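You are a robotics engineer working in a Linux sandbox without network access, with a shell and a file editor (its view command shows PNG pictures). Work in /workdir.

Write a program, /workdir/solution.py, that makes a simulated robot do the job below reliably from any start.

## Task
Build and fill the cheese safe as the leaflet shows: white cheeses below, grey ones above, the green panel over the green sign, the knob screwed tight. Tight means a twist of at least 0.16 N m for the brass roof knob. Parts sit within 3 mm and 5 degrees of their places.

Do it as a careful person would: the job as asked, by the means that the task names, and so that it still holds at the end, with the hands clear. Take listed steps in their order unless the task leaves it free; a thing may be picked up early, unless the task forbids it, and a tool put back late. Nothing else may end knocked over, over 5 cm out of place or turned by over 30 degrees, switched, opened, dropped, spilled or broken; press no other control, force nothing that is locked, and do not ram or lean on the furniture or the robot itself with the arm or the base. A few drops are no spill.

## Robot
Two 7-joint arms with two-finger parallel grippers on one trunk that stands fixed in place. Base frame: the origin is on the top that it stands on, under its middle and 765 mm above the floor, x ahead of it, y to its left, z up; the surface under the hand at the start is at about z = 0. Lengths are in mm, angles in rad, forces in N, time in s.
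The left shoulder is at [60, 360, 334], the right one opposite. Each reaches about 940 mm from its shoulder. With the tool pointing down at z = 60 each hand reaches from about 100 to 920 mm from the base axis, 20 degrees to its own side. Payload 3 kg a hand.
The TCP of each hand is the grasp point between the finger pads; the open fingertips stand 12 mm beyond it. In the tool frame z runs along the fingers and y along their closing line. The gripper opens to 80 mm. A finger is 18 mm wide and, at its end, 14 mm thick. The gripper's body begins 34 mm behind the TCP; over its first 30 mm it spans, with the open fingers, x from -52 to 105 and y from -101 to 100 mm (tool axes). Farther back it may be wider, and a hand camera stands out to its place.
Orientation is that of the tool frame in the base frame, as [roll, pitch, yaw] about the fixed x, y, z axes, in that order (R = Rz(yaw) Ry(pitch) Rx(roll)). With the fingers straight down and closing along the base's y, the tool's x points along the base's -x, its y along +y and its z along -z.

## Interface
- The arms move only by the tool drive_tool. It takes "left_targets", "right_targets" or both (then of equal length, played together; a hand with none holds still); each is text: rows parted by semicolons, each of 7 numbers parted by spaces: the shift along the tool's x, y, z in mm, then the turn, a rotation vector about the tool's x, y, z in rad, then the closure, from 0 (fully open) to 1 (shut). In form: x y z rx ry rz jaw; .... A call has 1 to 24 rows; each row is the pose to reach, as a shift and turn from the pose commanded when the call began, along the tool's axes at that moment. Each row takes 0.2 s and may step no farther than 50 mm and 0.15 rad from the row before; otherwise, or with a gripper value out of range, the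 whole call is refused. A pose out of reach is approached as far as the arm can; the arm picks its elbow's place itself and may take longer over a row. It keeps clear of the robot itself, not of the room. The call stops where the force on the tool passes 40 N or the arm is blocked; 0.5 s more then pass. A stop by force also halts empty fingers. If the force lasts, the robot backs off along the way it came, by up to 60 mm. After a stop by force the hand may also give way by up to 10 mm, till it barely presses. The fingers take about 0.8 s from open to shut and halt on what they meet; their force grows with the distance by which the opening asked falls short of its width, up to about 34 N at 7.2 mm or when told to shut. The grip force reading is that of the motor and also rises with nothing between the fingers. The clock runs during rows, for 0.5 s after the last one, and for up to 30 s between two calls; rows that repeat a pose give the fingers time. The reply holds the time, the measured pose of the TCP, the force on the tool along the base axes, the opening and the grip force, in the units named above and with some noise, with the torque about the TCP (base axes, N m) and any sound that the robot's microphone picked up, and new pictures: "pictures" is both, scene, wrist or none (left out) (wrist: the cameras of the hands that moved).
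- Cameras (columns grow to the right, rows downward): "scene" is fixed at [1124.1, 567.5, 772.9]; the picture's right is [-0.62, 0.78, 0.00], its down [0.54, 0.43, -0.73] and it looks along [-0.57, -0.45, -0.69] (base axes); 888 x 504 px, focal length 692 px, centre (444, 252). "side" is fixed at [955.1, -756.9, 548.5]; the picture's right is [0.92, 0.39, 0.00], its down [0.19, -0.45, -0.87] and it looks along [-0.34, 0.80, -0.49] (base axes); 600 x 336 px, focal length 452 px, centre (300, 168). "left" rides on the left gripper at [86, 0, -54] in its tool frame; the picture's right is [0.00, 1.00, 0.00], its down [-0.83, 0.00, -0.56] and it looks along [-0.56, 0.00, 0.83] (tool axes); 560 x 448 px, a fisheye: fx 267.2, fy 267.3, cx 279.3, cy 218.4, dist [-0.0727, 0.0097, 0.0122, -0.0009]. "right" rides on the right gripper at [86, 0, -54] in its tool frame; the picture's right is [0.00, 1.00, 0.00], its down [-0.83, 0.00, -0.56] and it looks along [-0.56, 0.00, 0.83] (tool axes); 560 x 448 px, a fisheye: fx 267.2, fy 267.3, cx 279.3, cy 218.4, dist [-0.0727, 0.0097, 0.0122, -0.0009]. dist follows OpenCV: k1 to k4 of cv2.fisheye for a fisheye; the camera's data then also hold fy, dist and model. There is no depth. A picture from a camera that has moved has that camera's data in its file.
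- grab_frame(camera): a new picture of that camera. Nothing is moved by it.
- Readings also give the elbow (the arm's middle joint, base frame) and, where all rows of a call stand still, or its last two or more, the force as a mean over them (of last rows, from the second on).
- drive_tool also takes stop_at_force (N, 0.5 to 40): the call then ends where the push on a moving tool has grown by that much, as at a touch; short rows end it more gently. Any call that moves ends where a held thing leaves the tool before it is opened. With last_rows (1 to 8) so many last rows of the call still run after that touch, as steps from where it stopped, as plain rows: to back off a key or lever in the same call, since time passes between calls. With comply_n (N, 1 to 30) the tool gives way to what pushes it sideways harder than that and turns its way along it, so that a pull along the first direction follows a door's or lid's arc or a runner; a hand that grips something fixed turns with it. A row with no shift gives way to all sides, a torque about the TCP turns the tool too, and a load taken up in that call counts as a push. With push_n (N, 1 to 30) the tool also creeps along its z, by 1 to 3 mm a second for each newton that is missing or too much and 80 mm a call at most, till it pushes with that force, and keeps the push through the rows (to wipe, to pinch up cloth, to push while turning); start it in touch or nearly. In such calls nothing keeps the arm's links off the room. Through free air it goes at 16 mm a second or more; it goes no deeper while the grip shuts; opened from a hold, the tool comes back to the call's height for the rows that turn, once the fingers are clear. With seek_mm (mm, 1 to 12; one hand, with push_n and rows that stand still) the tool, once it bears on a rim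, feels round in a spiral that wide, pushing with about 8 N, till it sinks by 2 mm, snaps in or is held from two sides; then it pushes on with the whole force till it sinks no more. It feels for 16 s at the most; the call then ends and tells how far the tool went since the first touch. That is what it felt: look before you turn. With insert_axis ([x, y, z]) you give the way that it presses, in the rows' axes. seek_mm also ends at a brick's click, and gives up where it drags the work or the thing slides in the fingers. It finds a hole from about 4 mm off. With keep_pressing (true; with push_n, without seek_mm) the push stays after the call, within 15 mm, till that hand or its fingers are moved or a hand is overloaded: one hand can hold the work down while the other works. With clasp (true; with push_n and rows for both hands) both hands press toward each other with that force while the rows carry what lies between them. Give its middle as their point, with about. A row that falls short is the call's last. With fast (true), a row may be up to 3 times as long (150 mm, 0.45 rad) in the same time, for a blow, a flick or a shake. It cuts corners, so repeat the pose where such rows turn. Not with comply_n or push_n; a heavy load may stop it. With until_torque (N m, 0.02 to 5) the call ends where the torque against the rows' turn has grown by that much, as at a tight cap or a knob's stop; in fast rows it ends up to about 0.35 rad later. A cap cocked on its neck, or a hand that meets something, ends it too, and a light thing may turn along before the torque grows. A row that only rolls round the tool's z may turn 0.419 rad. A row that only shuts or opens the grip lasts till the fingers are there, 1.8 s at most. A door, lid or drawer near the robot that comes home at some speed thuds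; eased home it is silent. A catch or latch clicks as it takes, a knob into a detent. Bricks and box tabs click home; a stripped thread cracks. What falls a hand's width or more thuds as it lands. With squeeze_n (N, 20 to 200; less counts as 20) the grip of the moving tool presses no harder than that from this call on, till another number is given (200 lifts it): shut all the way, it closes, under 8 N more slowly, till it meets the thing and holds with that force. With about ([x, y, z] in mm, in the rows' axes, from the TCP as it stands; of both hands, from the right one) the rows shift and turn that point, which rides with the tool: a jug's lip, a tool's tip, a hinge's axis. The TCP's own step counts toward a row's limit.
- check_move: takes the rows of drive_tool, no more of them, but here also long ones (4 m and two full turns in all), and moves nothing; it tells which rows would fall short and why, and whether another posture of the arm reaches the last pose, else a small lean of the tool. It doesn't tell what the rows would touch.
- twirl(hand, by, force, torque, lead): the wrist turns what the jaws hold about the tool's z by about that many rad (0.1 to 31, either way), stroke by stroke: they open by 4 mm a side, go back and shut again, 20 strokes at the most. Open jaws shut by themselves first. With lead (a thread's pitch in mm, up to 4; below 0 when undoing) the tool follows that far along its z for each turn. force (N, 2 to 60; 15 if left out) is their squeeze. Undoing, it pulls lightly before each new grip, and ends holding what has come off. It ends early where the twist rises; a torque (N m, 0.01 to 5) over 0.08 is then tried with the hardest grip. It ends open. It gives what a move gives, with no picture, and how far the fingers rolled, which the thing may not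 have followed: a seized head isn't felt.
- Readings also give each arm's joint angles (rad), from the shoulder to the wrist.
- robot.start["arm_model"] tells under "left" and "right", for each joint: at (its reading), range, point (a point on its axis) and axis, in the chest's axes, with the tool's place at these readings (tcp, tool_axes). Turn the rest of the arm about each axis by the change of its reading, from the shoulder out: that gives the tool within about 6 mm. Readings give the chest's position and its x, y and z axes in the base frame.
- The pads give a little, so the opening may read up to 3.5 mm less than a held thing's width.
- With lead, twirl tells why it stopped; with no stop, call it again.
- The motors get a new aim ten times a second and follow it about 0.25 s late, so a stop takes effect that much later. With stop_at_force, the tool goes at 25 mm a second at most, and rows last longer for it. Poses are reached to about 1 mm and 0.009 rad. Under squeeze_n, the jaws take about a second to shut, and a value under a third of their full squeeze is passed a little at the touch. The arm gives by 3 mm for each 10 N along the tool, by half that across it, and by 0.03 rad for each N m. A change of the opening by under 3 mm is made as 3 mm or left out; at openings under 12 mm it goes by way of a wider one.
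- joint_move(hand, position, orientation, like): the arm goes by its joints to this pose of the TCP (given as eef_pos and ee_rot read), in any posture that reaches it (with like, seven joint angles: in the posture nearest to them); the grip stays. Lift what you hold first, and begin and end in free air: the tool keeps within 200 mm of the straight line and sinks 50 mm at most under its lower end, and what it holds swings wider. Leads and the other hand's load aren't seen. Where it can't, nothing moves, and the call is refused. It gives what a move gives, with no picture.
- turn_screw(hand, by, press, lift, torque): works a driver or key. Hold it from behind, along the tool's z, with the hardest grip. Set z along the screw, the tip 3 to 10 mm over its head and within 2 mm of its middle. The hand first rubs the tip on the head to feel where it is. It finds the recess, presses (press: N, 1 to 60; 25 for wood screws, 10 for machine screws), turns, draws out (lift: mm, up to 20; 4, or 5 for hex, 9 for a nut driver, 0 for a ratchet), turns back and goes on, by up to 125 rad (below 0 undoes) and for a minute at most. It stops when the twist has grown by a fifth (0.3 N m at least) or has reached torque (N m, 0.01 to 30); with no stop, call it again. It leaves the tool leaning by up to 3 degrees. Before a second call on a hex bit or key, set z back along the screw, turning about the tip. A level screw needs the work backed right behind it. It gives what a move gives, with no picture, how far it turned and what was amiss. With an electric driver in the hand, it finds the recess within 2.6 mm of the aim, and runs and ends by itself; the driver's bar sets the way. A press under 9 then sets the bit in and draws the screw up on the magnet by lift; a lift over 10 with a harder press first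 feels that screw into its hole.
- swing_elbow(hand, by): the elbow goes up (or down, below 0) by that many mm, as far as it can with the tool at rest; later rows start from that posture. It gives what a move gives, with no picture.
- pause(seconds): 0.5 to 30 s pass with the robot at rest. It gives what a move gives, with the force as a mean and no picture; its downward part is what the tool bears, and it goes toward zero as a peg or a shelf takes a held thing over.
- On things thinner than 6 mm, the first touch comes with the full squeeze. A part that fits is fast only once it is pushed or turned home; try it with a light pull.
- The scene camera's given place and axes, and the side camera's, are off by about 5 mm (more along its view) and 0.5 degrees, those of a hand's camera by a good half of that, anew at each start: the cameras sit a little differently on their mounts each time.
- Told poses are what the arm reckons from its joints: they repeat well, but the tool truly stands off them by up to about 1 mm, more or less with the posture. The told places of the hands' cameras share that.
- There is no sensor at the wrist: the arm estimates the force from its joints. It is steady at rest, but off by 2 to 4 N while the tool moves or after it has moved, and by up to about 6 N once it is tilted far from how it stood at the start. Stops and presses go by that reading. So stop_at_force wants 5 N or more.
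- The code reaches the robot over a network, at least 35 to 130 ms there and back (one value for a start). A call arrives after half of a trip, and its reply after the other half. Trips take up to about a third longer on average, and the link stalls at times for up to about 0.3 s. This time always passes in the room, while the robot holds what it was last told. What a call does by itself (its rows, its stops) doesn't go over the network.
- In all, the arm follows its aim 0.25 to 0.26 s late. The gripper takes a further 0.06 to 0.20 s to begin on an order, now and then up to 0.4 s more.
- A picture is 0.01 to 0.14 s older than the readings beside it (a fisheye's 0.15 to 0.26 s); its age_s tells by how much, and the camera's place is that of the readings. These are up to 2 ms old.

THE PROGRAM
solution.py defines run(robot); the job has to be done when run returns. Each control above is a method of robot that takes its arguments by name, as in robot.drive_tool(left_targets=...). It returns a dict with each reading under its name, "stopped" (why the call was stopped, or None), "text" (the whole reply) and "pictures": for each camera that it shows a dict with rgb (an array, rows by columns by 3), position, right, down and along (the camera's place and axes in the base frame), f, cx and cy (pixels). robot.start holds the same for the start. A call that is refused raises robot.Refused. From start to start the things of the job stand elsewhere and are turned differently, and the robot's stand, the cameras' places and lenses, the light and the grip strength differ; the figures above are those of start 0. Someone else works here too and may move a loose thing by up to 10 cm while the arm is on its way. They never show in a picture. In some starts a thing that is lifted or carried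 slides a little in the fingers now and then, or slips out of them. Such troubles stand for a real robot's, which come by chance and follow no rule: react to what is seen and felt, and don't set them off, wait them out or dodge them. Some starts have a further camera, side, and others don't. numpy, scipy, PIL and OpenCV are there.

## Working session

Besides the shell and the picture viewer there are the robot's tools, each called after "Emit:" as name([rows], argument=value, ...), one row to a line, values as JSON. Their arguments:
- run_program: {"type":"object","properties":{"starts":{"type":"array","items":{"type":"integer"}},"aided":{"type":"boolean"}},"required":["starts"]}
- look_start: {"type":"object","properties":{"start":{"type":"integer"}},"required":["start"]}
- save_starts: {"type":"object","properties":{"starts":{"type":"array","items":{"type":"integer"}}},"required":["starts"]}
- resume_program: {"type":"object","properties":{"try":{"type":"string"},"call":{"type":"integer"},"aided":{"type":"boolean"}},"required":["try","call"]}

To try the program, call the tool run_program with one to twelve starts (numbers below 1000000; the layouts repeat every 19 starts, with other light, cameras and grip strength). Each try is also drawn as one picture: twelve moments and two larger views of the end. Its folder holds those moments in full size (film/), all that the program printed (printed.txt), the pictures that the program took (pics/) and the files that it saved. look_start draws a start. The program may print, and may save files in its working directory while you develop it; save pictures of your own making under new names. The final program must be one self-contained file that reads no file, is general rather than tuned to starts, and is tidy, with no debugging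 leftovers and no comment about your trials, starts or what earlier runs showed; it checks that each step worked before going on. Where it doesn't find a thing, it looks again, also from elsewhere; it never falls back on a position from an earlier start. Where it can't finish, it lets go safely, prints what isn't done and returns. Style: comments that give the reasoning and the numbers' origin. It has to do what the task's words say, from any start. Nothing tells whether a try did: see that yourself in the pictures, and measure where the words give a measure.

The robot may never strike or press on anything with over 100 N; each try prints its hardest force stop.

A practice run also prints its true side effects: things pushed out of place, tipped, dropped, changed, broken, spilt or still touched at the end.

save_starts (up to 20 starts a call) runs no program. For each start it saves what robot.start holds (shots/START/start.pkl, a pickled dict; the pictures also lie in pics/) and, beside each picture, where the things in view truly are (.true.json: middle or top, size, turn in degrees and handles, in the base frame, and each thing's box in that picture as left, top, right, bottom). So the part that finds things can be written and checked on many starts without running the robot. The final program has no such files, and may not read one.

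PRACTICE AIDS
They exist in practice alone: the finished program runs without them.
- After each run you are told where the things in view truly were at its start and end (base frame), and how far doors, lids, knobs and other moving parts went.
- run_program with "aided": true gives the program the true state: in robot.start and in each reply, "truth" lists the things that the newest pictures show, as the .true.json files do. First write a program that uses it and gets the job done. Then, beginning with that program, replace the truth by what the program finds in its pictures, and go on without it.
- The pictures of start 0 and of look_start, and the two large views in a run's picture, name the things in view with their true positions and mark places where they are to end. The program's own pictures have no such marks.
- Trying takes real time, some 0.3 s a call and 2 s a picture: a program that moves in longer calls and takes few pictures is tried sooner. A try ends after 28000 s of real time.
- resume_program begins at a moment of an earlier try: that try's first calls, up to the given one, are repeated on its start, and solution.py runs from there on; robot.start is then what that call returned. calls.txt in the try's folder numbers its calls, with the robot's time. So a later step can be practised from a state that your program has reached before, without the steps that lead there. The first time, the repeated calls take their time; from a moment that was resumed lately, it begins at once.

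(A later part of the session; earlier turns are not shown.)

```bash
cd /workdir && wc -l src/*.py && cat tmp/cfg.json && cat dev/build.py && cat src/a_geometry.py src/b_shapes.py
```

```text
  141 src/a_geometry.py
  316 src/b_shapes.py
  188 src/c_sight.py
  125 src/d_search.py
  237 src/e_arm.py
  308 src/f_scene.py
  576 src/g_job.py
 1891 total
{"steps": 4, "resume": ["034_start88", 32], "budget": 480, "echo": 0, "pre": "\nstage(job,0,[(620,-100,70),('b',-30,-60,80),('b',8,10,60)])\nfor s in job.steps[1:3]: job.do(s)\nstage(job,3,[(620,-200,100),('b',-90,-30,120),('b',10,12,115)])\n"}"""build.py [tail files...]: src/*.py (+ dev tails) -> solution.py; without tails the #D lines are left out"""
import sys,glob,re,ast,builtins
s=''.join(open(f).read() for f in sorted(glob.glob('/workdir/src/*.py')))
if len(sys.argv)==1:
    s=''.join(l for l in s.splitlines(True) if not l.rstrip().endswith('#D'))
    tree=ast.parse(s); known=set(dir(builtins)); used=set(); attrs=set(); defs=set()
    for n in ast.walk(tree):
        if isinstance(n,ast.Name): (used if isinstance(n.ctx,ast.Load) else known).add(n.id)
        elif isinstance(n,(ast.FunctionDef,ast.ClassDef)): known.add(n.name); defs.add(n.name)
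        elif isinstance(n,ast.arg): known.add(n.arg)
        elif isinstance(n,ast.alias): known.add(n.asname or n.name)
        elif isinstance(n,ast.ExceptHandler): known.add(n.name)
        elif isinstance(n,ast.Attribute): (attrs if isinstance(n.ctx,ast.Load) else defs).add(n.attr)
    print('undefined',used-known,'| unused',(known-set(dir(builtins))|defs)-used-attrs-{'run','__init__','_',None})
    print('longest line',max(map(len,s.splitlines())))
for t in sys.argv[1:]: s+=open('/workdir/dev/'+t).read()+'\n'
open('/workdir/solution.py','w').write(s.rstrip()+'\n')
compile(s,'solution.py','exec'); print(len(s.splitlines()),'lines')
import contextlib
import functools
import itertools

import cv2
import numpy as np
from scipy.spatial.transform import Rotation

rad, inv = np.radians, np.linalg.inv
UP = np.array([0.0, 0.0, 1.0])


# ---------------------------------------------------------------- geometry
# Poses are 4 x 4 matrices; lengths are in mm.

def shift(x=0.0, y=0.0, z=0.0):
    T = np.eye(4)
    T[:3, 3] = x, y, z
    return T


def turn(x=0.0, y=0.0, z=0.0):
    """The turn by this rotation vector."""
    T = np.eye(4)
    T[:3, :3] = Rotation.from_rotvec([x, y, z]).as_matrix()
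    return T


def carry(T, points):
    return np.asarray(points, float) @ T[:3, :3].T + T[:3, 3]


def rotvec(T):
    return Rotation.from_matrix(T[:3, :3]).as_rotvec()


def yaw_of(T):
    return np.arctan2(T[1, 0] - T[0, 1], T[0, 0] + T[1, 1])


def tilt_of(T):
    return np.arccos(np.clip(T[2, 2], -1, 1))


def wrap(angle, period=2 * np.pi):
    return (angle + period / 2) % period - period / 2


def unit(v):
    v = np.asarray(v, float)
    return v / (np.linalg.norm(v, axis=-1, keepdims=True) + 1e-12)


def nudged(T, step, about):
    """T after a shift step[:3] and a turn step[3:] about a point, both in base axes."""
    return shift(*(about + step[:3])) @ turn(*step[3:]) @ shift(*-about) @ T


def apart(A, B):
    """Distance and angle between two poses."""
    return np.linalg.norm(A[:3, 3] - B[:3, 3]), np.linalg.norm(rotvec(inv(A) @ B))


def between(A, B, share):
    out = A @ turn(*rotvec(inv(A) @ B) * share)
    out[:3, 3] = A[:3, 3] + share * (B[:3, 3] - A[:3, 3])
    return out


def rectangle(width, depth, x=0.0, y=0.0):
    return np.array([[-1, -1], [1, -1], [1, 1], [-1, 1]]) * [width / 2, depth / 2] + [x, y]


def polygon(radius, corners, x=0.0, phase=0.0):
    a = phase + np.arange(corners) * 2 * np.pi / corners
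    return np.c_[x + radius * np.cos(a), radius * np.sin(a)]


def at_height(outline, z):
    return np.c_[outline, np.full(len(outline), float(z))]


class Solid:
    """A convex body between two outlines with matching corners, kept as its face planes."""

    def __init__(self, lower, upper):
        lower, upper = np.asarray(lower, float), np.asarray(upper, float)
        self.corners = np.vstack([lower, upper])
        self.middle = self.corners.mean(0)
        self.radius = np.linalg.norm(self.corners - self.middle, axis=1).max()
        self.lower, self.upper = lower, upper
        along = np.roll(lower, -1, 0) - lower
        caps = [np.cross(o[1] - o[0], o[2] - o[1]) for o in (lower, upper)]
        normals = unit(np.vstack([np.cross(along, upper - lower)] + caps))
        on = np.vstack([lower, lower[0], upper[0]])
        self.normals = normals * np.sign(((on - self.middle) * normals).sum(1))[:, None]
        self.offsets = (on * self.normals).sum(1)

    def distance(self, points):
        """Distance from the body (a lower bound beyond its edges), below 0 inside."""
        return (points @ self.normals.T - self.offsets).max(-1)

    def blocks(self, points, eye, grow):
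        """Which of the sight lines from the points to the eye pass through the body."""
        start = points @ self.normals.T - self.offsets - grow
        rate = (eye - points) @ self.normals.T
        rate[np.abs(rate) < 1e-9] = 1e-9
        t = -start / rate
        enter = np.where(rate < 0, t, 0).max(1).clip(0)
        leave = np.where(rate > 0, t, 1).min(1).clip(None, 1)
        return enter < leave

    def skin(self, gap):
        """Points all over the surface, about gap apart."""
        def line(a, b):
            return np.linspace(a, b, int(np.linalg.norm(b - a, axis=-1).max() / gap) + 2)
        quads = [(self.lower[k - 1], self.lower[k], self.upper[k - 1], self.upper[k])
                 for k in range(len(self.lower))]
        for cap in (self.lower, self.upper):
            quads += [(cap[k], cap[k + 1], cap[-1 - k], cap[-2 - k])
                      for k in range(len(cap) // 2 - 1)]
        sheets = []
        for a, b, c, d in quads:
            sides = line(np.array([a, c]), np.array([b, d]))
            sheets.append(line(sides[:, 0], sides[:, 1]).reshape(-1, 3))
        return np.unique(np.vstack(sheets).round(2), axis=0)


def prism(outline, low, high):
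    return Solid(at_height(outline, low), at_height(outline, high))


def box(x0, x1, y0, y1, z0, z1):
    return prism(rectangle(x1 - x0, y1 - y0, (x0 + x1) / 2, (y0 + y1) / 2), z0, z1)


def hand_down(yaw=0.0, pitch=0.0):
    """Fingers down. At yaw 0 the camera is on the robot's side; pitch makes it look steeper."""
    return turn(z=yaw) @ np.diag([-1.0, 1.0, -1.0, 1.0]) @ turn(y=pitch)


# ---------------------------------------------------------------- the kit and the hand

class Shape:
    """What a part looks like: solids for sight lines and clearance, edges to be fitted."""

    def __init__(self, name, solids, gap, pivot_z):
        self.name, self.solids, self.gap = name, solids, gap
        self.pivot = np.array([0.0, 0.0, pivot_z])
        self.points, self.tangents = np.zeros((0, 3)), np.zeros((0, 3))
        self.weights = np.zeros(0)
        self.rounds, self.fillets, self.grasps, self.twins = [], [], [], [np.eye(4)]
        self.fallen = None      # how it lies on a level floor once it has toppled

    def skin(self):
        return np.vstack([solid.skin(7) for solid in self.solids])

    def bounds(self):
        return self.skin.min(0), self.skin.max(0)

    def distance(self, points):
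        return np.min([solid.distance(points) for solid in self.solids], 0)

    def spaced(self, a, b, ends=0.75):
        """Points from a to b. The ends are left out: corners are blurred."""
        way = np.subtract(b, a)
        length = np.linalg.norm(way) - 2 * ends
        count = max(1, round(length / self.gap))
        return a + np.outer(ends + (np.arange(count) + 0.5) / count * length, unit(way))

    def line(self, a, b, weight=1.0):
        points = self.spaced(a, b)
        self.add(points, np.tile(unit(np.subtract(b, a)), (len(points), 1)), weight)

    def add(self, points, tangents, weight):
        self.points = np.vstack([self.points, points])
        self.tangents = np.vstack([self.tangents, tangents])
        self.weights = np.r_[self.weights, np.full(len(points), weight)]

    def loop(self, corners, weight=1.0):
        for a, b in zip(corners, np.roll(corners, -1, 0)):
            self.line(a, b, weight)

    def uprights(self, outline, low, high, weight=1.0):
        for x, y in outline:
            self.line((x, y, low), (x, y, high), weight)

    def circle(self, radius, z, x=0.0, weight=1.0):
        ring = polygon(1.0, round(2 * np.pi * radius / self.gap))
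        self.add(at_height(ring * radius + [x, 0], z), at_height(ring[:, ::-1] * [-1, 1], 0), weight)

    def fillet(self, edge, first, second, radius):
        """A rounded edge: points on the sharp edge that it replaces, and its two faces' normals."""
        first, second = (np.broadcast_to(normal, edge.shape) for normal in (first, second))
        self.fillets.append((edge - radius * (first + second), first, second, radius))

    def alike(self, turns, over=False):
        """It looks the same after so many equal turns about its z, and perhaps upside down."""
        self.twins = [turn(z=2 * np.pi * k / turns) for k in range(turns)]
        if over:
            self.twins += [T @ shift(*self.pivot) @ turn(x=np.pi) @ shift(*-self.pivot) for T in self.twins]

    def grasp(self, z, yaw, width, pitches, cost=0.0, x=0.0):
        for pitch in pitches:
            self.grasps.append((shift(x, 0, z) @ hand_down(yaw, rad(pitch)), width, cost))

    def edges_from(self, eye):
        """Edge points, tangents and weights; round walls and fillets have theirs where the eye puts them."""
        points, tangents, weights = [self.points], [self.tangents], [self.weights]
        for radius, low, high in self.rounds:
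            far = np.hypot(eye[0], eye[1])
            if far > radius * 1.2:
                z = np.arange(low + self.gap / 2, high, self.gap)
                for side in (-1, 1):
                    a = np.arctan2(eye[1], eye[0]) + side * np.arccos(radius / far)
                    points.append(np.c_[np.tile(radius * np.array([np.cos(a), np.sin(a)]), (len(z), 1)), z])
                    tangents.append(np.tile(UP, (len(z), 1)))
                    weights.append(np.ones(len(z)))
        for axis, first, second, radius in self.fillets:
            u, v = ((eye - axis) * first).sum(1), ((eye - axis) * second).sum(1)
            # The normal that the line of sight grazes, if the rounded quarter has it.
            for a in np.arctan2(v, u) + np.array([[-1], [1]]) * np.arccos(np.minimum(radius / np.hypot(u, v), 1)):
                keep = (np.cos(a) > 0) & (np.sin(a) > 0)
                points.append((axis + radius * (first * np.cos(a[:, None]) + second * np.sin(a[:, None])))[keep])
                tangents.append(np.cross(first, second)[keep])
                weights.append(np.ones(keep.sum()))
        return np.vstack(points), np.vstack(tangents), np.concatenate(weights)


class Thing:
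    """A shape at a pose. Once it is built in, seat is its pose in the base's axes."""

    def __init__(self, shape, pose):
        self.shape, self.pose, self.name, self.seat = shape, pose, shape.name, None
        self.hold = None        # while it is held: the tool's pose in its axes
        self.flat = False       # known to lie flat on the table or a tray
        self.doubted = False    # one picture has already missed it where it really was
        self.suspect = False    # a try to take it has failed, so it may lie otherwise than thought

    @property
    def pivot(self):
        return carry(self.pose, self.shape.pivot)

    @property
    def skin(self):
        return carry(self.pose, self.shape.skin)

    @property
    def hinge(self):
        """The axes along which a fit moves it: the hand's, or else level ones."""
        return shift(*self.pivot) if self.hold is None else self.pose @ self.hold


def leeway(shift_mm, height_mm, tilt, spin):
    return np.array([shift_mm, shift_mm, height_mm, tilt, tilt, spin], float)


MOUNT_LEEWAY = leeway(3, 3, 0.01, 0.01)

# The kit's sizes were measured in the hand cameras' pictures. Every part has its origin in
# the middle of its underside. The base's x runs along its slots; its green sign is at -y.
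BASE_TOP, TRAY_TOP = 28.0, 8.0
POST_PLACE, POST_HEIGHT, SOCKET_DEPTH = 70.0, 115.0, 20.0
RING_PLACE, DISH_PLATE, SHELF_PLATE = 30.0, 8.0, 51.0
RECESS_DEPTH, SLOT_DEPTH, LIP_DEPTH = 5.0, 5.0, 5.0
PANEL_HEIGHT, BLOCK_TOP, STUD_TOP = 94.0, 42.0, 55.0
HOLDER_PLACES, POST_ROW, PANEL_ROW = (-120, -40, 40, 120), -40.0, 64.0
LEAFLET_LEAN = turn(y=-0.55)


def make_base():
    # The solid ends just under the top, so that what lies flush with the top counts as seen.
    s = Shape("base", [box(-92, 92, -92, 92, 0, BASE_TOP - 0.5)], 4.0, BASE_TOP)
    s.loop(at_height(rectangle(183.5, 183.5), BASE_TOP), 0.6)
    s.uprights(rectangle(184, 184), 2, BASE_TOP, 0.3)
    for x, y in rectangle(2 * POST_PLACE, 2 * POST_PLACE):
        s.loop(at_height(rectangle(22.4, 22.4, x, y), BASE_TOP), 1.5)
    for y in (-47, 47):
        s.loop(at_height(rectangle(101.2, 9, 0, y), BASE_TOP))
    s.loop(at_height(rectangle(113.3, 57.2), BASE_TOP), 0.6)
    s.alike(2)
    return s


def add_rings_and_tab(s, plate):
    for x in (-RING_PLACE, RING_PLACE):
        s.solids.append(prism(polygon(24.5, 12, x), plate, plate + 4))
        s.circle(24.6, plate + 3.9, x, 0.5)
        s.circle(21.9, plate + 3.9, x, 0.5)
    s.solids.append(box(-6, 6, -15, 15, plate, plate + 26.5))
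    s.alike(2)
    # The fingertips, 12 mm beyond the TCP, stay 4 mm over the rings.
    s.grasp(plate + 20.5, np.pi / 2, 12, (0, -15, 15))
    s.grasp(plate + 20.5, 0, 30, (0, -15, 15), cost=3)


def make_dish():
    """It is glazed and its plate rounded by 2 mm: only the outline is an edge, the rest gleams."""
    layers = [at_height(rectangle(112 - 2 * inset, 56 - 2 * inset), z) for inset, z in ((2, 0), (0, 2), (0, 6), (2, 8))]
    s = Shape("dish", [Solid(a, b) for a, b in zip(layers, layers[1:])], 3.0, DISH_PLATE)
    for z, up in ((0, -UP), (DISH_PLATE, UP)):
        corners = at_height(rectangle(112, 56), z)
        for a, b in zip(corners, np.roll(corners, -1, 0)):
            s.fillet(s.spaced(a, b, 1.5), np.cross(unit(b - a), UP), up, 2)
    add_rings_and_tab(s, DISH_PLATE)
    return s


def make_shelf():
    s = Shape("shelf", [box(-55, 55, -51, 51, 46, SHELF_PLATE)], 3.5, 40)
    s.loop(at_height(rectangle(110, 102), SHELF_PLATE))
    for y in (-47, 47):
        s.solids.append(box(-50, 50, y - 4, y + 4, 0, 46))
        s.loop(at_height(rectangle(100, 8, 0, y), 0), 1.5)
        s.uprights(rectangle(100, 8, 0, y), 0, 46, 1.5)
    for x in (-55, 55):
        s.line((x, -51, 46), (x, 51, 46), 0.5)
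    s.loop(at_height(rectangle(11.6, 29.6), SHELF_PLATE + 27.2), 0.5)
    s.uprights(rectangle(11.8, 28.8), SHELF_PLATE + 4, SHELF_PLATE + 25, 0.5)
    add_rings_and_tab(s, SHELF_PLATE)
    return s


def make_cheese():
    r, f = 20.15, 4.3       # the radius as it shows, and that of its rounded rims
    layers = [at_height(polygon(q, 16), z) for q, z in ((r - f, 0), (20, f), (20, 22 - f), (r - f, 22))]
    s = Shape("cheese", [Solid(a, b) for a, b in zip(layers, layers[1:])], 2.5, 11)
    out = at_height(polygon(1.0, 51), 0)
    s.fillet(r * out, out, -UP, f)
    s.fillet(r * out + 22 * UP, out, UP, f)
    s.rounds.append((r, f, 22 - f))
    s.alike(24, over=True)
    # The lower corner of a leaning fingertip has to stay over the 4 mm ring, too.
    s.grasp(19.5, 0, 40, (0,))
    s.grasp(21.5, 0, 40, (-15, 15))
    s.grasp(22.5, 0, 40, (-30, 30, 38, 45))
    # After a fall it may stand on its rim. It is then taken by the rim and tipped over; where
    # there is no room for that, it is first carried into the open by its faces.
    s.fallen = shift(z=20) @ turn(y=np.pi / 2) @ shift(*-s.pivot)
    s.grasp(11, 0, 40, (75, 90, 105), cost=25)
    s.grasps.append((shift(z=11) @ hand_down(0, np.pi / 2) @ turn(z=np.pi / 2), 22, 45))
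    return s


def make_post():
    arm = np.array([[11, -11], [11, -3.6], [6, -3.6], [6, 3.6], [11, 3.6]])
    outline = np.vstack([arm @ turn(z=k * np.pi / 2)[:2, :2].T for k in range(4)])
    s = Shape("post", [box(-6, 6, -6, 6, 0, POST_HEIGHT)], 2.5, POST_HEIGHT / 2)
    s.solids += [prism(rectangle(7.4, 7.4, x, y), 0, POST_HEIGHT) for x, y in rectangle(14.6, 14.6)]
    s.loop(at_height(outline, POST_HEIGHT), 2)
    s.loop(at_height(outline, 0), 2)
    s.uprights(outline[np.abs(outline).max(1) > 10], 0, POST_HEIGHT, 0.6)
    s.alike(4, over=True)
    # A deep grasp leaves more length to slide in; a shallow one more room under the hand's body.
    s.grasp(POST_HEIGHT - 24, 0, 22, (0, -15, 15))
    s.grasp(POST_HEIGHT - 17, 0, 22, (0, -15, 15, -30, 30), cost=2)
    # A hand that leans by 45 degrees can take it lying and stand it up; 7 mm over the post's
    # middle the fingertips clear the floor. Where there is no room to lean, it is moved lying.
    s.fallen = shift(z=11) @ turn(y=np.pi / 2) @ shift(*-s.pivot)
    s.grasp(POST_HEIGHT - 22, 0, 22, (-45,), x=-7)
    s.grasp(POST_HEIGHT / 2, 0, 22, (-90,), cost=25, x=-5)
    return s


def make_panel():
    s = Shape("panel", [box(-63.5, 63.5, -3, 3, z, z + 13) for z in (0, 81)], 3.0, PANEL_HEIGHT / 2)
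    s.solids += [box(x, x + 16.25, -3, 3, 13, 81) for x in (-63.5, 47.25)]
    s.solids.append(box(-48, 48, -0.5, 0.5, 13, 81))
    for z in (0, PANEL_HEIGHT):
        s.loop(at_height(rectangle(127, 6), z))
        # The hand that holds it sees it edge on: then its corners and joints tell the most.
        for x, weight in ((-63.5, 4), (-47.25, 1), (47.25, 3), (63.5, 4)):
            s.line((x, -3, z), (x, 3, z), weight)
    s.uprights(rectangle(127, 6), 0, PANEL_HEIGHT)
    for y in (-3, 3):
        s.loop(np.array([[x, y, z] for x, z in rectangle(94.5, 68, 0, 47)]), 0.4)
    s.alike(2, over=True)
    s.grasp(PANEL_HEIGHT - 6.5, 0, 6, (0, -15, 15))
    return s


def make_roof():
    eave, ridge, block = rectangle(178, 178), rectangle(39.4, 39.4), rectangle(33.6, 33.6)
    s = Shape("roof", [prism(eave, 0, 10.8), Solid(at_height(eave, 10.8), at_height(ridge, 25.7)),
                       prism(block, 25.7, BLOCK_TOP), prism(polygon(3, 8), BLOCK_TOP, STUD_TOP)], 3.5, 20)
    s.loop(at_height(eave, 10.8))
    s.loop(at_height(eave, 0), 0.5)
    s.uprights(eave, 0, 10.8)
    for a, b in zip(at_height(eave, 10.8), at_height(ridge, 25.7)):
        s.line(a, b, 0.3)
    s.loop(at_height(block, BLOCK_TOP - 0.3), 1.5)
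    s.loop(at_height(block, 25.7))
    s.uprights(block, 25.7, BLOCK_TOP)
    s.alike(4)
    s.grasp(BLOCK_TOP - 1, 0, 33.6, (0,))
    s.grasp(BLOCK_TOP + 0.5, 0, 33.6, (-15, 15, -25, 25))
    return s


def make_knob():
    head = polygon(15 / np.cos(np.pi / 8), 8, phase=np.pi / 8)
    dome = Solid(at_height(head, 26.6), at_height(head * 0.45, 32))
    s = Shape("knob", [prism(polygon(9.8, 12), 0, 16.6), prism(head, 16.6, 26.6), dome], 2.0, 20)
    s.loop(at_height(head, 26.6))
    s.loop(at_height(head, 16.6), 0.7)
    s.circle(9.8, 0)
    s.rounds.append((9.8, 0, 16))
    s.alike(8)
    s.grasp(23, 0, 30, (0, -20, 20, -35, 35, 45))
    return s


def make_tray(name="tray"):
    s = Shape(name, [prism(rectangle(329, 268.5), 0, TRAY_TOP - 0.5)], 5.0, TRAY_TOP)
    s.loop(at_height(rectangle(313.6, 253.3), TRAY_TOP))        # where its dark mat ends
    s.alike(2)
    return s


def make_rack():
    """The other tray, with a row of holders for posts and one for panels."""
    s = make_tray("rack")
    s.alike(1)
    for x in HOLDER_PLACES:
        for outline, top in ((rectangle(33.3, 33.3, x, POST_ROW), 20), (rectangle(19.8, 89.5, x, PANEL_ROW), 24)):
            s.solids.append(prism(outline, TRAY_TOP, top))
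            s.loop(at_height(outline, top))
    return s


def make_leaflet():
    """The card, 424 by 301, leaning back toward -x, and its flat foot."""
    card = [carry(LEAFLET_LEAN, at_height(rectangle(6, 424, -3), z)) for z in (0, 301)]
    s = Shape("leaflet", [Solid(*card), box(-170, -5, -212, 212, 0, 6)], 8.0, 0)
    s.loop(carry(LEAFLET_LEAN, [[0, -212, 0], [0, 212, 0], [0, 212, 301], [0, -212, 301]]))
    return s


BASE, DISH, SHELF, CHEESE, POST = make_base(), make_dish(), make_shelf(), make_cheese(), make_post()
PANEL, ROOF, KNOB = make_panel(), make_roof(), make_knob()
TRAY, RACK, LEAFLET = make_tray(), make_rack(), make_leaflet()
KIT = {ROOF: 1, SHELF: 1, DISH: 1, KNOB: 1, POST: 4, PANEL: 4, CHEESE: 4}

# The hand in the tool's axes, from its data sheet and from pictures by the other hand:
# body, the box on its back, camera and camera arm.
HAND = [box(-18, 18, -101, 101, -50, -34), box(-31, 31, -101, 101, -112, -50),
        box(-52, -25, -18, 18, -90, -48), box(74, 110, -22, 22, -82, -44), box(28, 86, -16, 16, -98, -64)]
FINGER = [box(-9.5, 9.5, 0, 15, -6, 12.5), box(-11, 11, 2, 27, -34, -6)]
ARM = Shape("arm", HAND + [box(-11, 11, -67, 67, -34, 12.5), prism(polygon(95, 8), -330, -112)], 8.0, 0)


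def finger_poses(opening):
    return [turn(z=a) @ shift(y=opening / 2) for a in (0, np.pi)]
```

```bash
cd /workdir && cat src/c_sight.py src/d_search.py
```

```text
# ---------------------------------------------------------------- pictures

class View:
    """One picture with its camera's pose and what stood in the way when it was taken."""

    def __init__(self, picture, name, pose):
        self.name, self.pose = name, pose
        self.focus = np.array([picture["f"], picture.get("fy", picture["f"])])
        self.centre = np.array([picture["cx"], picture["cy"]])
        self.dist = picture["dist"] if picture.get("model") == "fisheye" else None
        self.rgb = np.asarray(picture["rgb"], np.float32)
        # Brightness and two colour differences: wood on wood differs in any of them.
        mix = np.array([[0.3, 0.55, 0.15], [0.6, -0.6, 0.0], [0.2, 0.2, -0.4]], np.float32)
        self.image = cv2.GaussianBlur(self.rgb @ mix.T, (0, 0), 0.6)
        self.blockers, self.edgels = [], None

    @property
    def eye(self):
        return self.pose[:3, 3]

    def project(self, points):
        """Pixels of base-frame points, and which of them lie in the picture."""
        c = (points - self.eye) @ self.pose[:3, :3]
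        r = np.hypot(c[..., 0], c[..., 1]) + 1e-9
        angle = np.arctan2(r, c[..., 2])
        if self.dist is None:
            out = np.tan(np.minimum(angle, 1.4))
        else:
            out = angle * np.polyval(list(self.dist[::-1]) + [1.0], angle * angle)
        uv = self.centre + self.focus * c[..., :2] * (out / r)[..., None]
        size = np.array(self.rgb.shape[1::-1])
        # The fisheye's picture is a disc that ends a little beyond 1.08 rad.
        return uv, (angle < 1.06) & (uv > 5).all(-1) & (uv < size - 6).all(-1)

    def rays(self, uv):
        """Base-frame directions of pixels."""
        flat = (uv - self.centre) / self.focus
        out = np.linalg.norm(flat, axis=-1, keepdims=True) + 1e-9
        angle = np.arctan(out)
        if self.dist is not None:
            for _ in range(10):
                angle = out / np.polyval(list(self.dist[::-1]) + [1.0], np.minimum(angle * angle, 2))
        return np.concatenate([np.sin(angle) * flat / out, np.cos(angle)], -1) @ self.pose[:3, :3].T

    def sample(self, image, uv):
        uv = uv.astype(np.float32)
        flat = uv.reshape(len(uv), -1, 2)
        out = cv2.remap(image, flat, None, cv2.INTER_CUBIC, borderMode=cv2.BORDER_REPLICATE)
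        return out.reshape(uv.shape[:-1] + image.shape[2:])

    def clear(self, points, things=(), own=None):
        """Which points no hand and none of the things hides.

        Other things are taken a little too large, so that their outlines are not mistaken
        for the point's edge; the point's own thing too small, so that its skin counts as seen.
        """
        free = np.ones(len(points), bool)
        if not len(points):
            return free
        middle = points.mean(0)
        spread = np.linalg.norm(points - middle, axis=1).max()
        bodies = [(solids, T, 2.0) for solids, T in self.blockers]
        bodies += [(t.shape.solids, t.pose, -0.25 if t is own else 0.3) for t in things]
        for solids, T, grow in bodies:
            back = inv(T)
            local, eye, mid = carry(back, points), carry(back, self.eye), carry(back, middle)
            line = eye - mid
            for solid in solids:
                share = np.clip((solid.middle - mid) @ line / (line @ line), 0, 1)
                miss = np.linalg.norm(mid + share * line - solid.middle)
                if miss < solid.radius + spread + 3:
                    free &= ~solid.blocks(local, eye, grow)
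        return free


class Trace:
    """The edges that a picture shows near those of one thing, point by point."""

    def __init__(self, view, thing, things, reach):
        self.view, self.thing = view, thing
        shape, eye = thing.shape, carry(inv(thing.pose), view.eye)
        local, tangents, weight = shape.edges_from(eye)
        points = carry(thing.pose, local)
        uv, keep = view.project(points)
        keep[keep] = view.clear(points[keep], things, thing)
        # An edge seen along one of its own faces only doubles the outline before it.
        keep[keep] = shape.distance(local[keep] + 15 * unit(eye - local[keep])) > 0.4
        step = view.project(points + tangents @ thing.pose[:3, :3].T * 0.5)[0] - uv
        # An edge counts by its length in the picture: 3 px make a full measurement.
        length = np.linalg.norm(step, axis=1) * 2 * shape.gap
        keep &= length > 0.7
        self.local, self.uv = local[keep], uv[keep]
        self.weight = weight[keep] * np.minimum(length[keep] / 3, 1)
        along = unit(step[keep])
        self.normal = along[:, ::-1] * [1, -1]
        if not keep.any():
            return
        self.offsets = np.arange(-reach, reach + 0.1, 0.5)
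        wide = np.array([-1, 0, 1]) * np.clip(length[keep] / 3, 0.6, 2.5)[:, None]
        grid = (self.uv[:, None, None] + self.offsets[None, :, None, None] * self.normal[:, None, None]
                + wide[:, None, :, None] * along[:, None, None])
        profile = view.sample(view.image, grid).mean(2)
        slope = np.linalg.norm(profile[:, 2:] - profile[:, :-2], axis=2)
        before, here, after = slope[:, :-2], slope[:, 1:-1], slope[:, 2:]
        peak = (here > before) & (here >= after)
        self.places = self.offsets[2:-2] + 0.25 * (before - after) / np.minimum(
            before - 2 * here + after, -1e-6) * peak
        # Grain and noise make about 3 grey levels a pixel, true edges 6 and more. The halo
        # beside a sharpened edge is told from it by being much the weaker of the two.
        strongest = cv2.dilate(here, np.ones((1, 11), np.uint8))
        self.strength = peak * here ** 2 / (here ** 2 + 5.0 ** 2) * (here / (strongest + 1e-6)) ** 1.5

    def pull(self, sigma):
        """For each point: the way to its edge in px, the trust in it, and the point itself."""
        points = carry(self.thing.pose, self.local)
        uv = self.view.project(points)[0]
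        way = self.places - ((uv - self.uv) * self.normal).sum(1)[:, None]
        like = self.strength * np.exp(-0.5 * (way / sigma) ** 2)
        total = like.sum(1)
        return (like * way).sum(1) / (total + 1e-9), total, points, uv

    def gradient(self, points, uv):
        """Pixels across the edge for each mm that a point moves along the base's axes."""
        moved = self.view.project(points[None] + np.eye(3)[:, None] * 0.1)[0]
        return ((moved - uv) * self.normal).sum(2).T / 0.1


def support(views, thing, things):
    """The share of a thing's visible edges that the pictures confirm, and their amount."""
    found = amount = 0.0
    for view in views:
        trace = Trace(view, thing, things, 4)
        if len(trace.local):
            found += trace.pull(0.9)[1].clip(0, 1) @ trace.weight
            amount += trace.weight.sum()
    return found / (amount + 3), amount


def fit(views, slack, things, sigmas=(3, 2, 1.2, 0.8), mounts=None, riders=()):
    """Move things till their edges lie on the pictures' edges.

    slack: {thing: how far it may be off, in mm and rad along its hinge's six axes}.
    riders: things that keep their seats on the first of these. mounts: {camera name: its
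    mount's error}, which is then fitted too. Every edge point is drawn to the picture's
    edges within sigma pixels; sigma shrinks from round to round, so that a rough pose ends
    on the nearest true edges.
    """
    names = sorted(mounts or ())
    items = list(slack) + names
    block = {item: slice(6 * k, 6 * k + 6) for k, item in enumerate(items)}
    stiff = 1 / np.concatenate(list(slack.values()) + [MOUNT_LEEWAY] * len(names)) ** 2
    moved = np.zeros(6 * len(items))

    def columns(T, points, gradient):
        return np.c_[gradient @ T[:3, :3], np.cross(points - T[:3, 3], gradient) @ T[:3, :3]]

    for sigma in sigmas:
        traces = [Trace(v, t, things, np.ceil(2.5 * sigma + 2)) for v in views for t in [*slack, *riders]]
        traces = [t for t in traces if len(t.local)]
        for _ in range(4):
            normal, right = np.diag(stiff), -stiff * moved
            for trace in traces:
                view, thing = trace.view, trace.thing if trace.thing in slack else items[0]
                way, total, points, uv = trace.pull(sigma)
                gradient = trace.gradient(points, uv)
                rows = np.zeros((len(way), len(moved)))
                rows[:, block[thing]] = columns(thing.hinge, points, gradient)
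                if view.name in block:
                    rows[:, block[view.name]] = -columns(view.pose, points, gradient)
                # Neighbouring points err alike, so each counts as less sure than it is.
                weight = trace.weight * total / (total + 0.15) / max(sigma, 1.0) ** 2
                normal += rows.T @ (rows * weight[:, None])
                right += rows.T @ (way * weight)
            step = np.linalg.solve(normal, right)
            moved += step
            for thing in slack:
                s = step[block[thing]]
                thing.pose = thing.hinge @ shift(*s[:3]) @ turn(*s[3:]) @ inv(thing.hinge) @ thing.pose
            for rider in riders:
                rider.pose = items[0].pose @ rider.seat
            for name in names:
                change = shift(*step[block[name]][:3]) @ turn(*step[block[name]][3:])
                mounts[name] = mounts[name] @ change
                for view in views:
                    if view.name == name:
                        view.pose = view.pose @ change


# ---------------------------------------------------------------- finding things

def edgels(view):
    """The picture's thin edges: where their rays meet a plane 1 mm under the camera, which
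    way they would run if they were level (the same at every height), and how clear they are."""
    if view.edgels is None:
        dx, dy = (cv2.Scharr(view.image, cv2.CV_32F, *d) / 32 for d in ((1, 0), (0, 1)))
        xx, xy, yy = (cv2.GaussianBlur((a * b).sum(2), (0, 0), 0.7) for a, b in ((dx, dx), (dx, dy), (dy, dy)))
        across = np.arctan2(2 * xy, xx - yy) / 2
        normal = np.stack([np.cos(across), np.sin(across)], -1)
        size = np.sqrt(np.hypot(xx - yy, 2 * xy))
        uv = np.stack(np.meshgrid(*map(np.arange, size.shape[::-1])), -1).astype(np.float32)
        ridge = (size > 2.5) & (size >= view.sample(size, uv + normal)) & (size >= view.sample(size, uv - normal))
        uv, along, size = uv[ridge], normal[ridge][:, ::-1] * [1, -1], size[ridge]
        first, second = view.rays(uv), view.rays(uv + along)
        down = np.maximum(first[:, 2], second[:, 2]) < -0.3
        first, second = (r[down, :2] / -r[down, 2:] for r in (first, second))
        way = np.arctan2(*(second - first).T[::-1])
        view.edgels = first, way, size[down] ** 2 / (size[down] ** 2 + 5.0 ** 2)
    return view.edgels


class Chart:
    """Maps of a piece of the table, one for each height and edge direction, from all views."""

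    CELL, WAYS = 2.0, 12

    def __init__(self, views, low, high, things=()):
        self.views, self.things, self.low = views, things, np.array(low, float)
        self.size = tuple(((np.array(high) - low) / self.CELL).astype(int)[::-1])
        self.levels = {}

    def level(self, z):
        if z not in self.levels:
            rows, columns = self.size
            total, weight = np.zeros((self.WAYS,) + self.size, np.float32), np.full(self.size, 0.05, np.float32)
            xs, ys = (self.low[k] + (np.arange(n // 5) + 0.5) * n / (n // 5) * self.CELL
                      for k, n in enumerate((columns, rows)))
            spots = at_height(np.stack(np.meshgrid(xs, ys), -1).reshape(-1, 2), z)
            for view in self.views:
                seen = view.project(spots)[1]
                seen[seen] = view.clear(spots[seen], self.things)
                if not seen.any() or view.eye[2] < z + 30:
                    continue
                # A near and steep view shows more than a far and flat one.
                far = np.linalg.norm(spots - view.eye, axis=1)
                worth = seen * np.minimum(1, 350 / far) ** 2 * ((view.eye[2] - z) / far) ** 2
                worth = cv2.resize(worth.reshape(len(ys), len(xs)).astype(np.float32), (columns, rows))
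                total += worth * self.edge_maps(view, z)
                weight += worth
            self.levels[z] = total / weight
        return self.levels[z]

    def edge_maps(self, view, z):
        flat, way, strength = edgels(view)
        column, row = np.round((view.eye[:2] + flat * (view.eye[2] - z) - self.low) / self.CELL).astype(int).T
        keep = (row >= 0) & (row < self.size[0]) & (column >= 0) & (column < self.size[1])
        maps = np.zeros((self.WAYS,) + self.size, np.float32)
        place = way[keep] / np.pi * self.WAYS
        for step in (-1, 0, 1):
            share = np.exp(-0.5 * ((np.round(place) + step - place) / 0.8) ** 2)
            np.maximum.at(maps, ((np.round(place).astype(int) + step) % self.WAYS, row[keep], column[keep]),
                          (share * strength[keep]).astype(np.float32))
        for plane in maps:
            plane[:] = cv2.GaussianBlur(cv2.dilate(plane, np.ones((3, 3), np.uint8)), (0, 0), 0.8)
            # Where there are edges everywhere, as on gauze or print, one more says little.
            plane -= 0.7 * cv2.blur(plane, (13, 13))
        return maps

    def candidates(self, shape, rest, floor, count):
        """The best poses (score, pose) of a shape that lies in the pose rest on this floor."""
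        points, ways, weights = level_edges(shape, rest)
        turns = sum(np.allclose((rest @ T @ inv(rest))[:3, 2], UP, atol=1e-6) for T in shape.twins)
        radius = np.linalg.norm(points[:, :2], axis=1).max()
        yaws = np.arange(0, 2 * np.pi / turns, min(5 / radius, 0.2)) if turns < 12 else [0.0]
        pad = int(radius / self.CELL) + 2
        heights = (np.round((points[:, 2] + floor) / 3) * 3).astype(int)
        maps = {z: np.pad(self.level(z), ((0, 0), (pad, pad), (pad, pad))) for z in set(heights)}
        rows, columns = self.size
        best, best_yaw = np.full(self.size, -1, np.float32), np.zeros(self.size)
        for yaw in yaws:
            cells = np.round(carry(turn(z=yaw), points)[:, :2] / self.CELL).astype(int) + pad
            planes = np.round((ways + yaw) / np.pi * self.WAYS).astype(int) % self.WAYS
            score = np.zeros(self.size, np.float32)
            for (u, v), z, plane, weight in zip(cells, heights, planes, weights):
                cv2.scaleAdd(maps[z][plane, v:v + rows, u:u + columns], weight, score, score)
            best_yaw[score > best] = yaw
            best = np.maximum(best, score)
        row, column = np.nonzero(best == cv2.dilate(best, np.ones((9, 9), np.uint8)))
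        order = np.argsort(-best[row, column])[:count]
        return [(best[r, c], shift(*(self.low + self.CELL * np.array([c, r])), floor) @ turn(z=best_yaw[r, c]) @ rest)
                for r, c in zip(row[order], column[order])]


def level_edges(shape, rest):
    """Up to 120 points on the level edges that show from most sides above."""
    local, tangents, weights = shape.edges_from(carry(inv(rest), 1000 * UP))
    points, tangents = carry(rest, local), tangents @ rest[:3, :3].T
    seen = np.zeros(len(points))
    for eye in carry(inv(rest), at_height(polygon(200, 6, phase=0.3), 500)):
        seen += ~np.any([solid.blocks(local, eye, -0.25) for solid in shape.solids], 0)
    # The outline of a rounded part shifts with the eye, so the part itself never hides it.
    sharp, slope = np.arange(len(points)) < len(shape.points), np.abs(tangents[:, 2])
    keep = np.nonzero(np.where(sharp, (seen >= 5) & (slope < 0.05), slope < 0.5))[0]
    keep = keep[np.unique(np.linspace(0, len(keep) - 1, 120).astype(int))]
    return points[keep], np.arctan2(tangents[keep, 1], tangents[keep, 0]), weights[keep] / weights[keep].sum()


def best_views(views, thing, things, count=4):
    """The views that show most of a thing."""
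    amounts = np.array([Trace(view, thing, things, 1).weight.sum() for view in views])
    return [views[k] for k in np.argsort(-amounts)[:count] if amounts[k] > 0.2 * amounts.max()]


def colour(views, thing, spots, things):
    """The logarithm of red, green and blue at these spots of a thing: the middle one of all."""
    points, found = carry(thing.pose, spots), []
    for view in views:
        uv, seen = view.project(points)
        seen &= view.clear(points, things, thing)
        if seen.sum() > 2:
            found.append(np.log(view.sample(view.rgb, uv[seen]).clip(4)))
    return np.median(np.vstack(found), 0) if found else np.full(3, np.nan)
```

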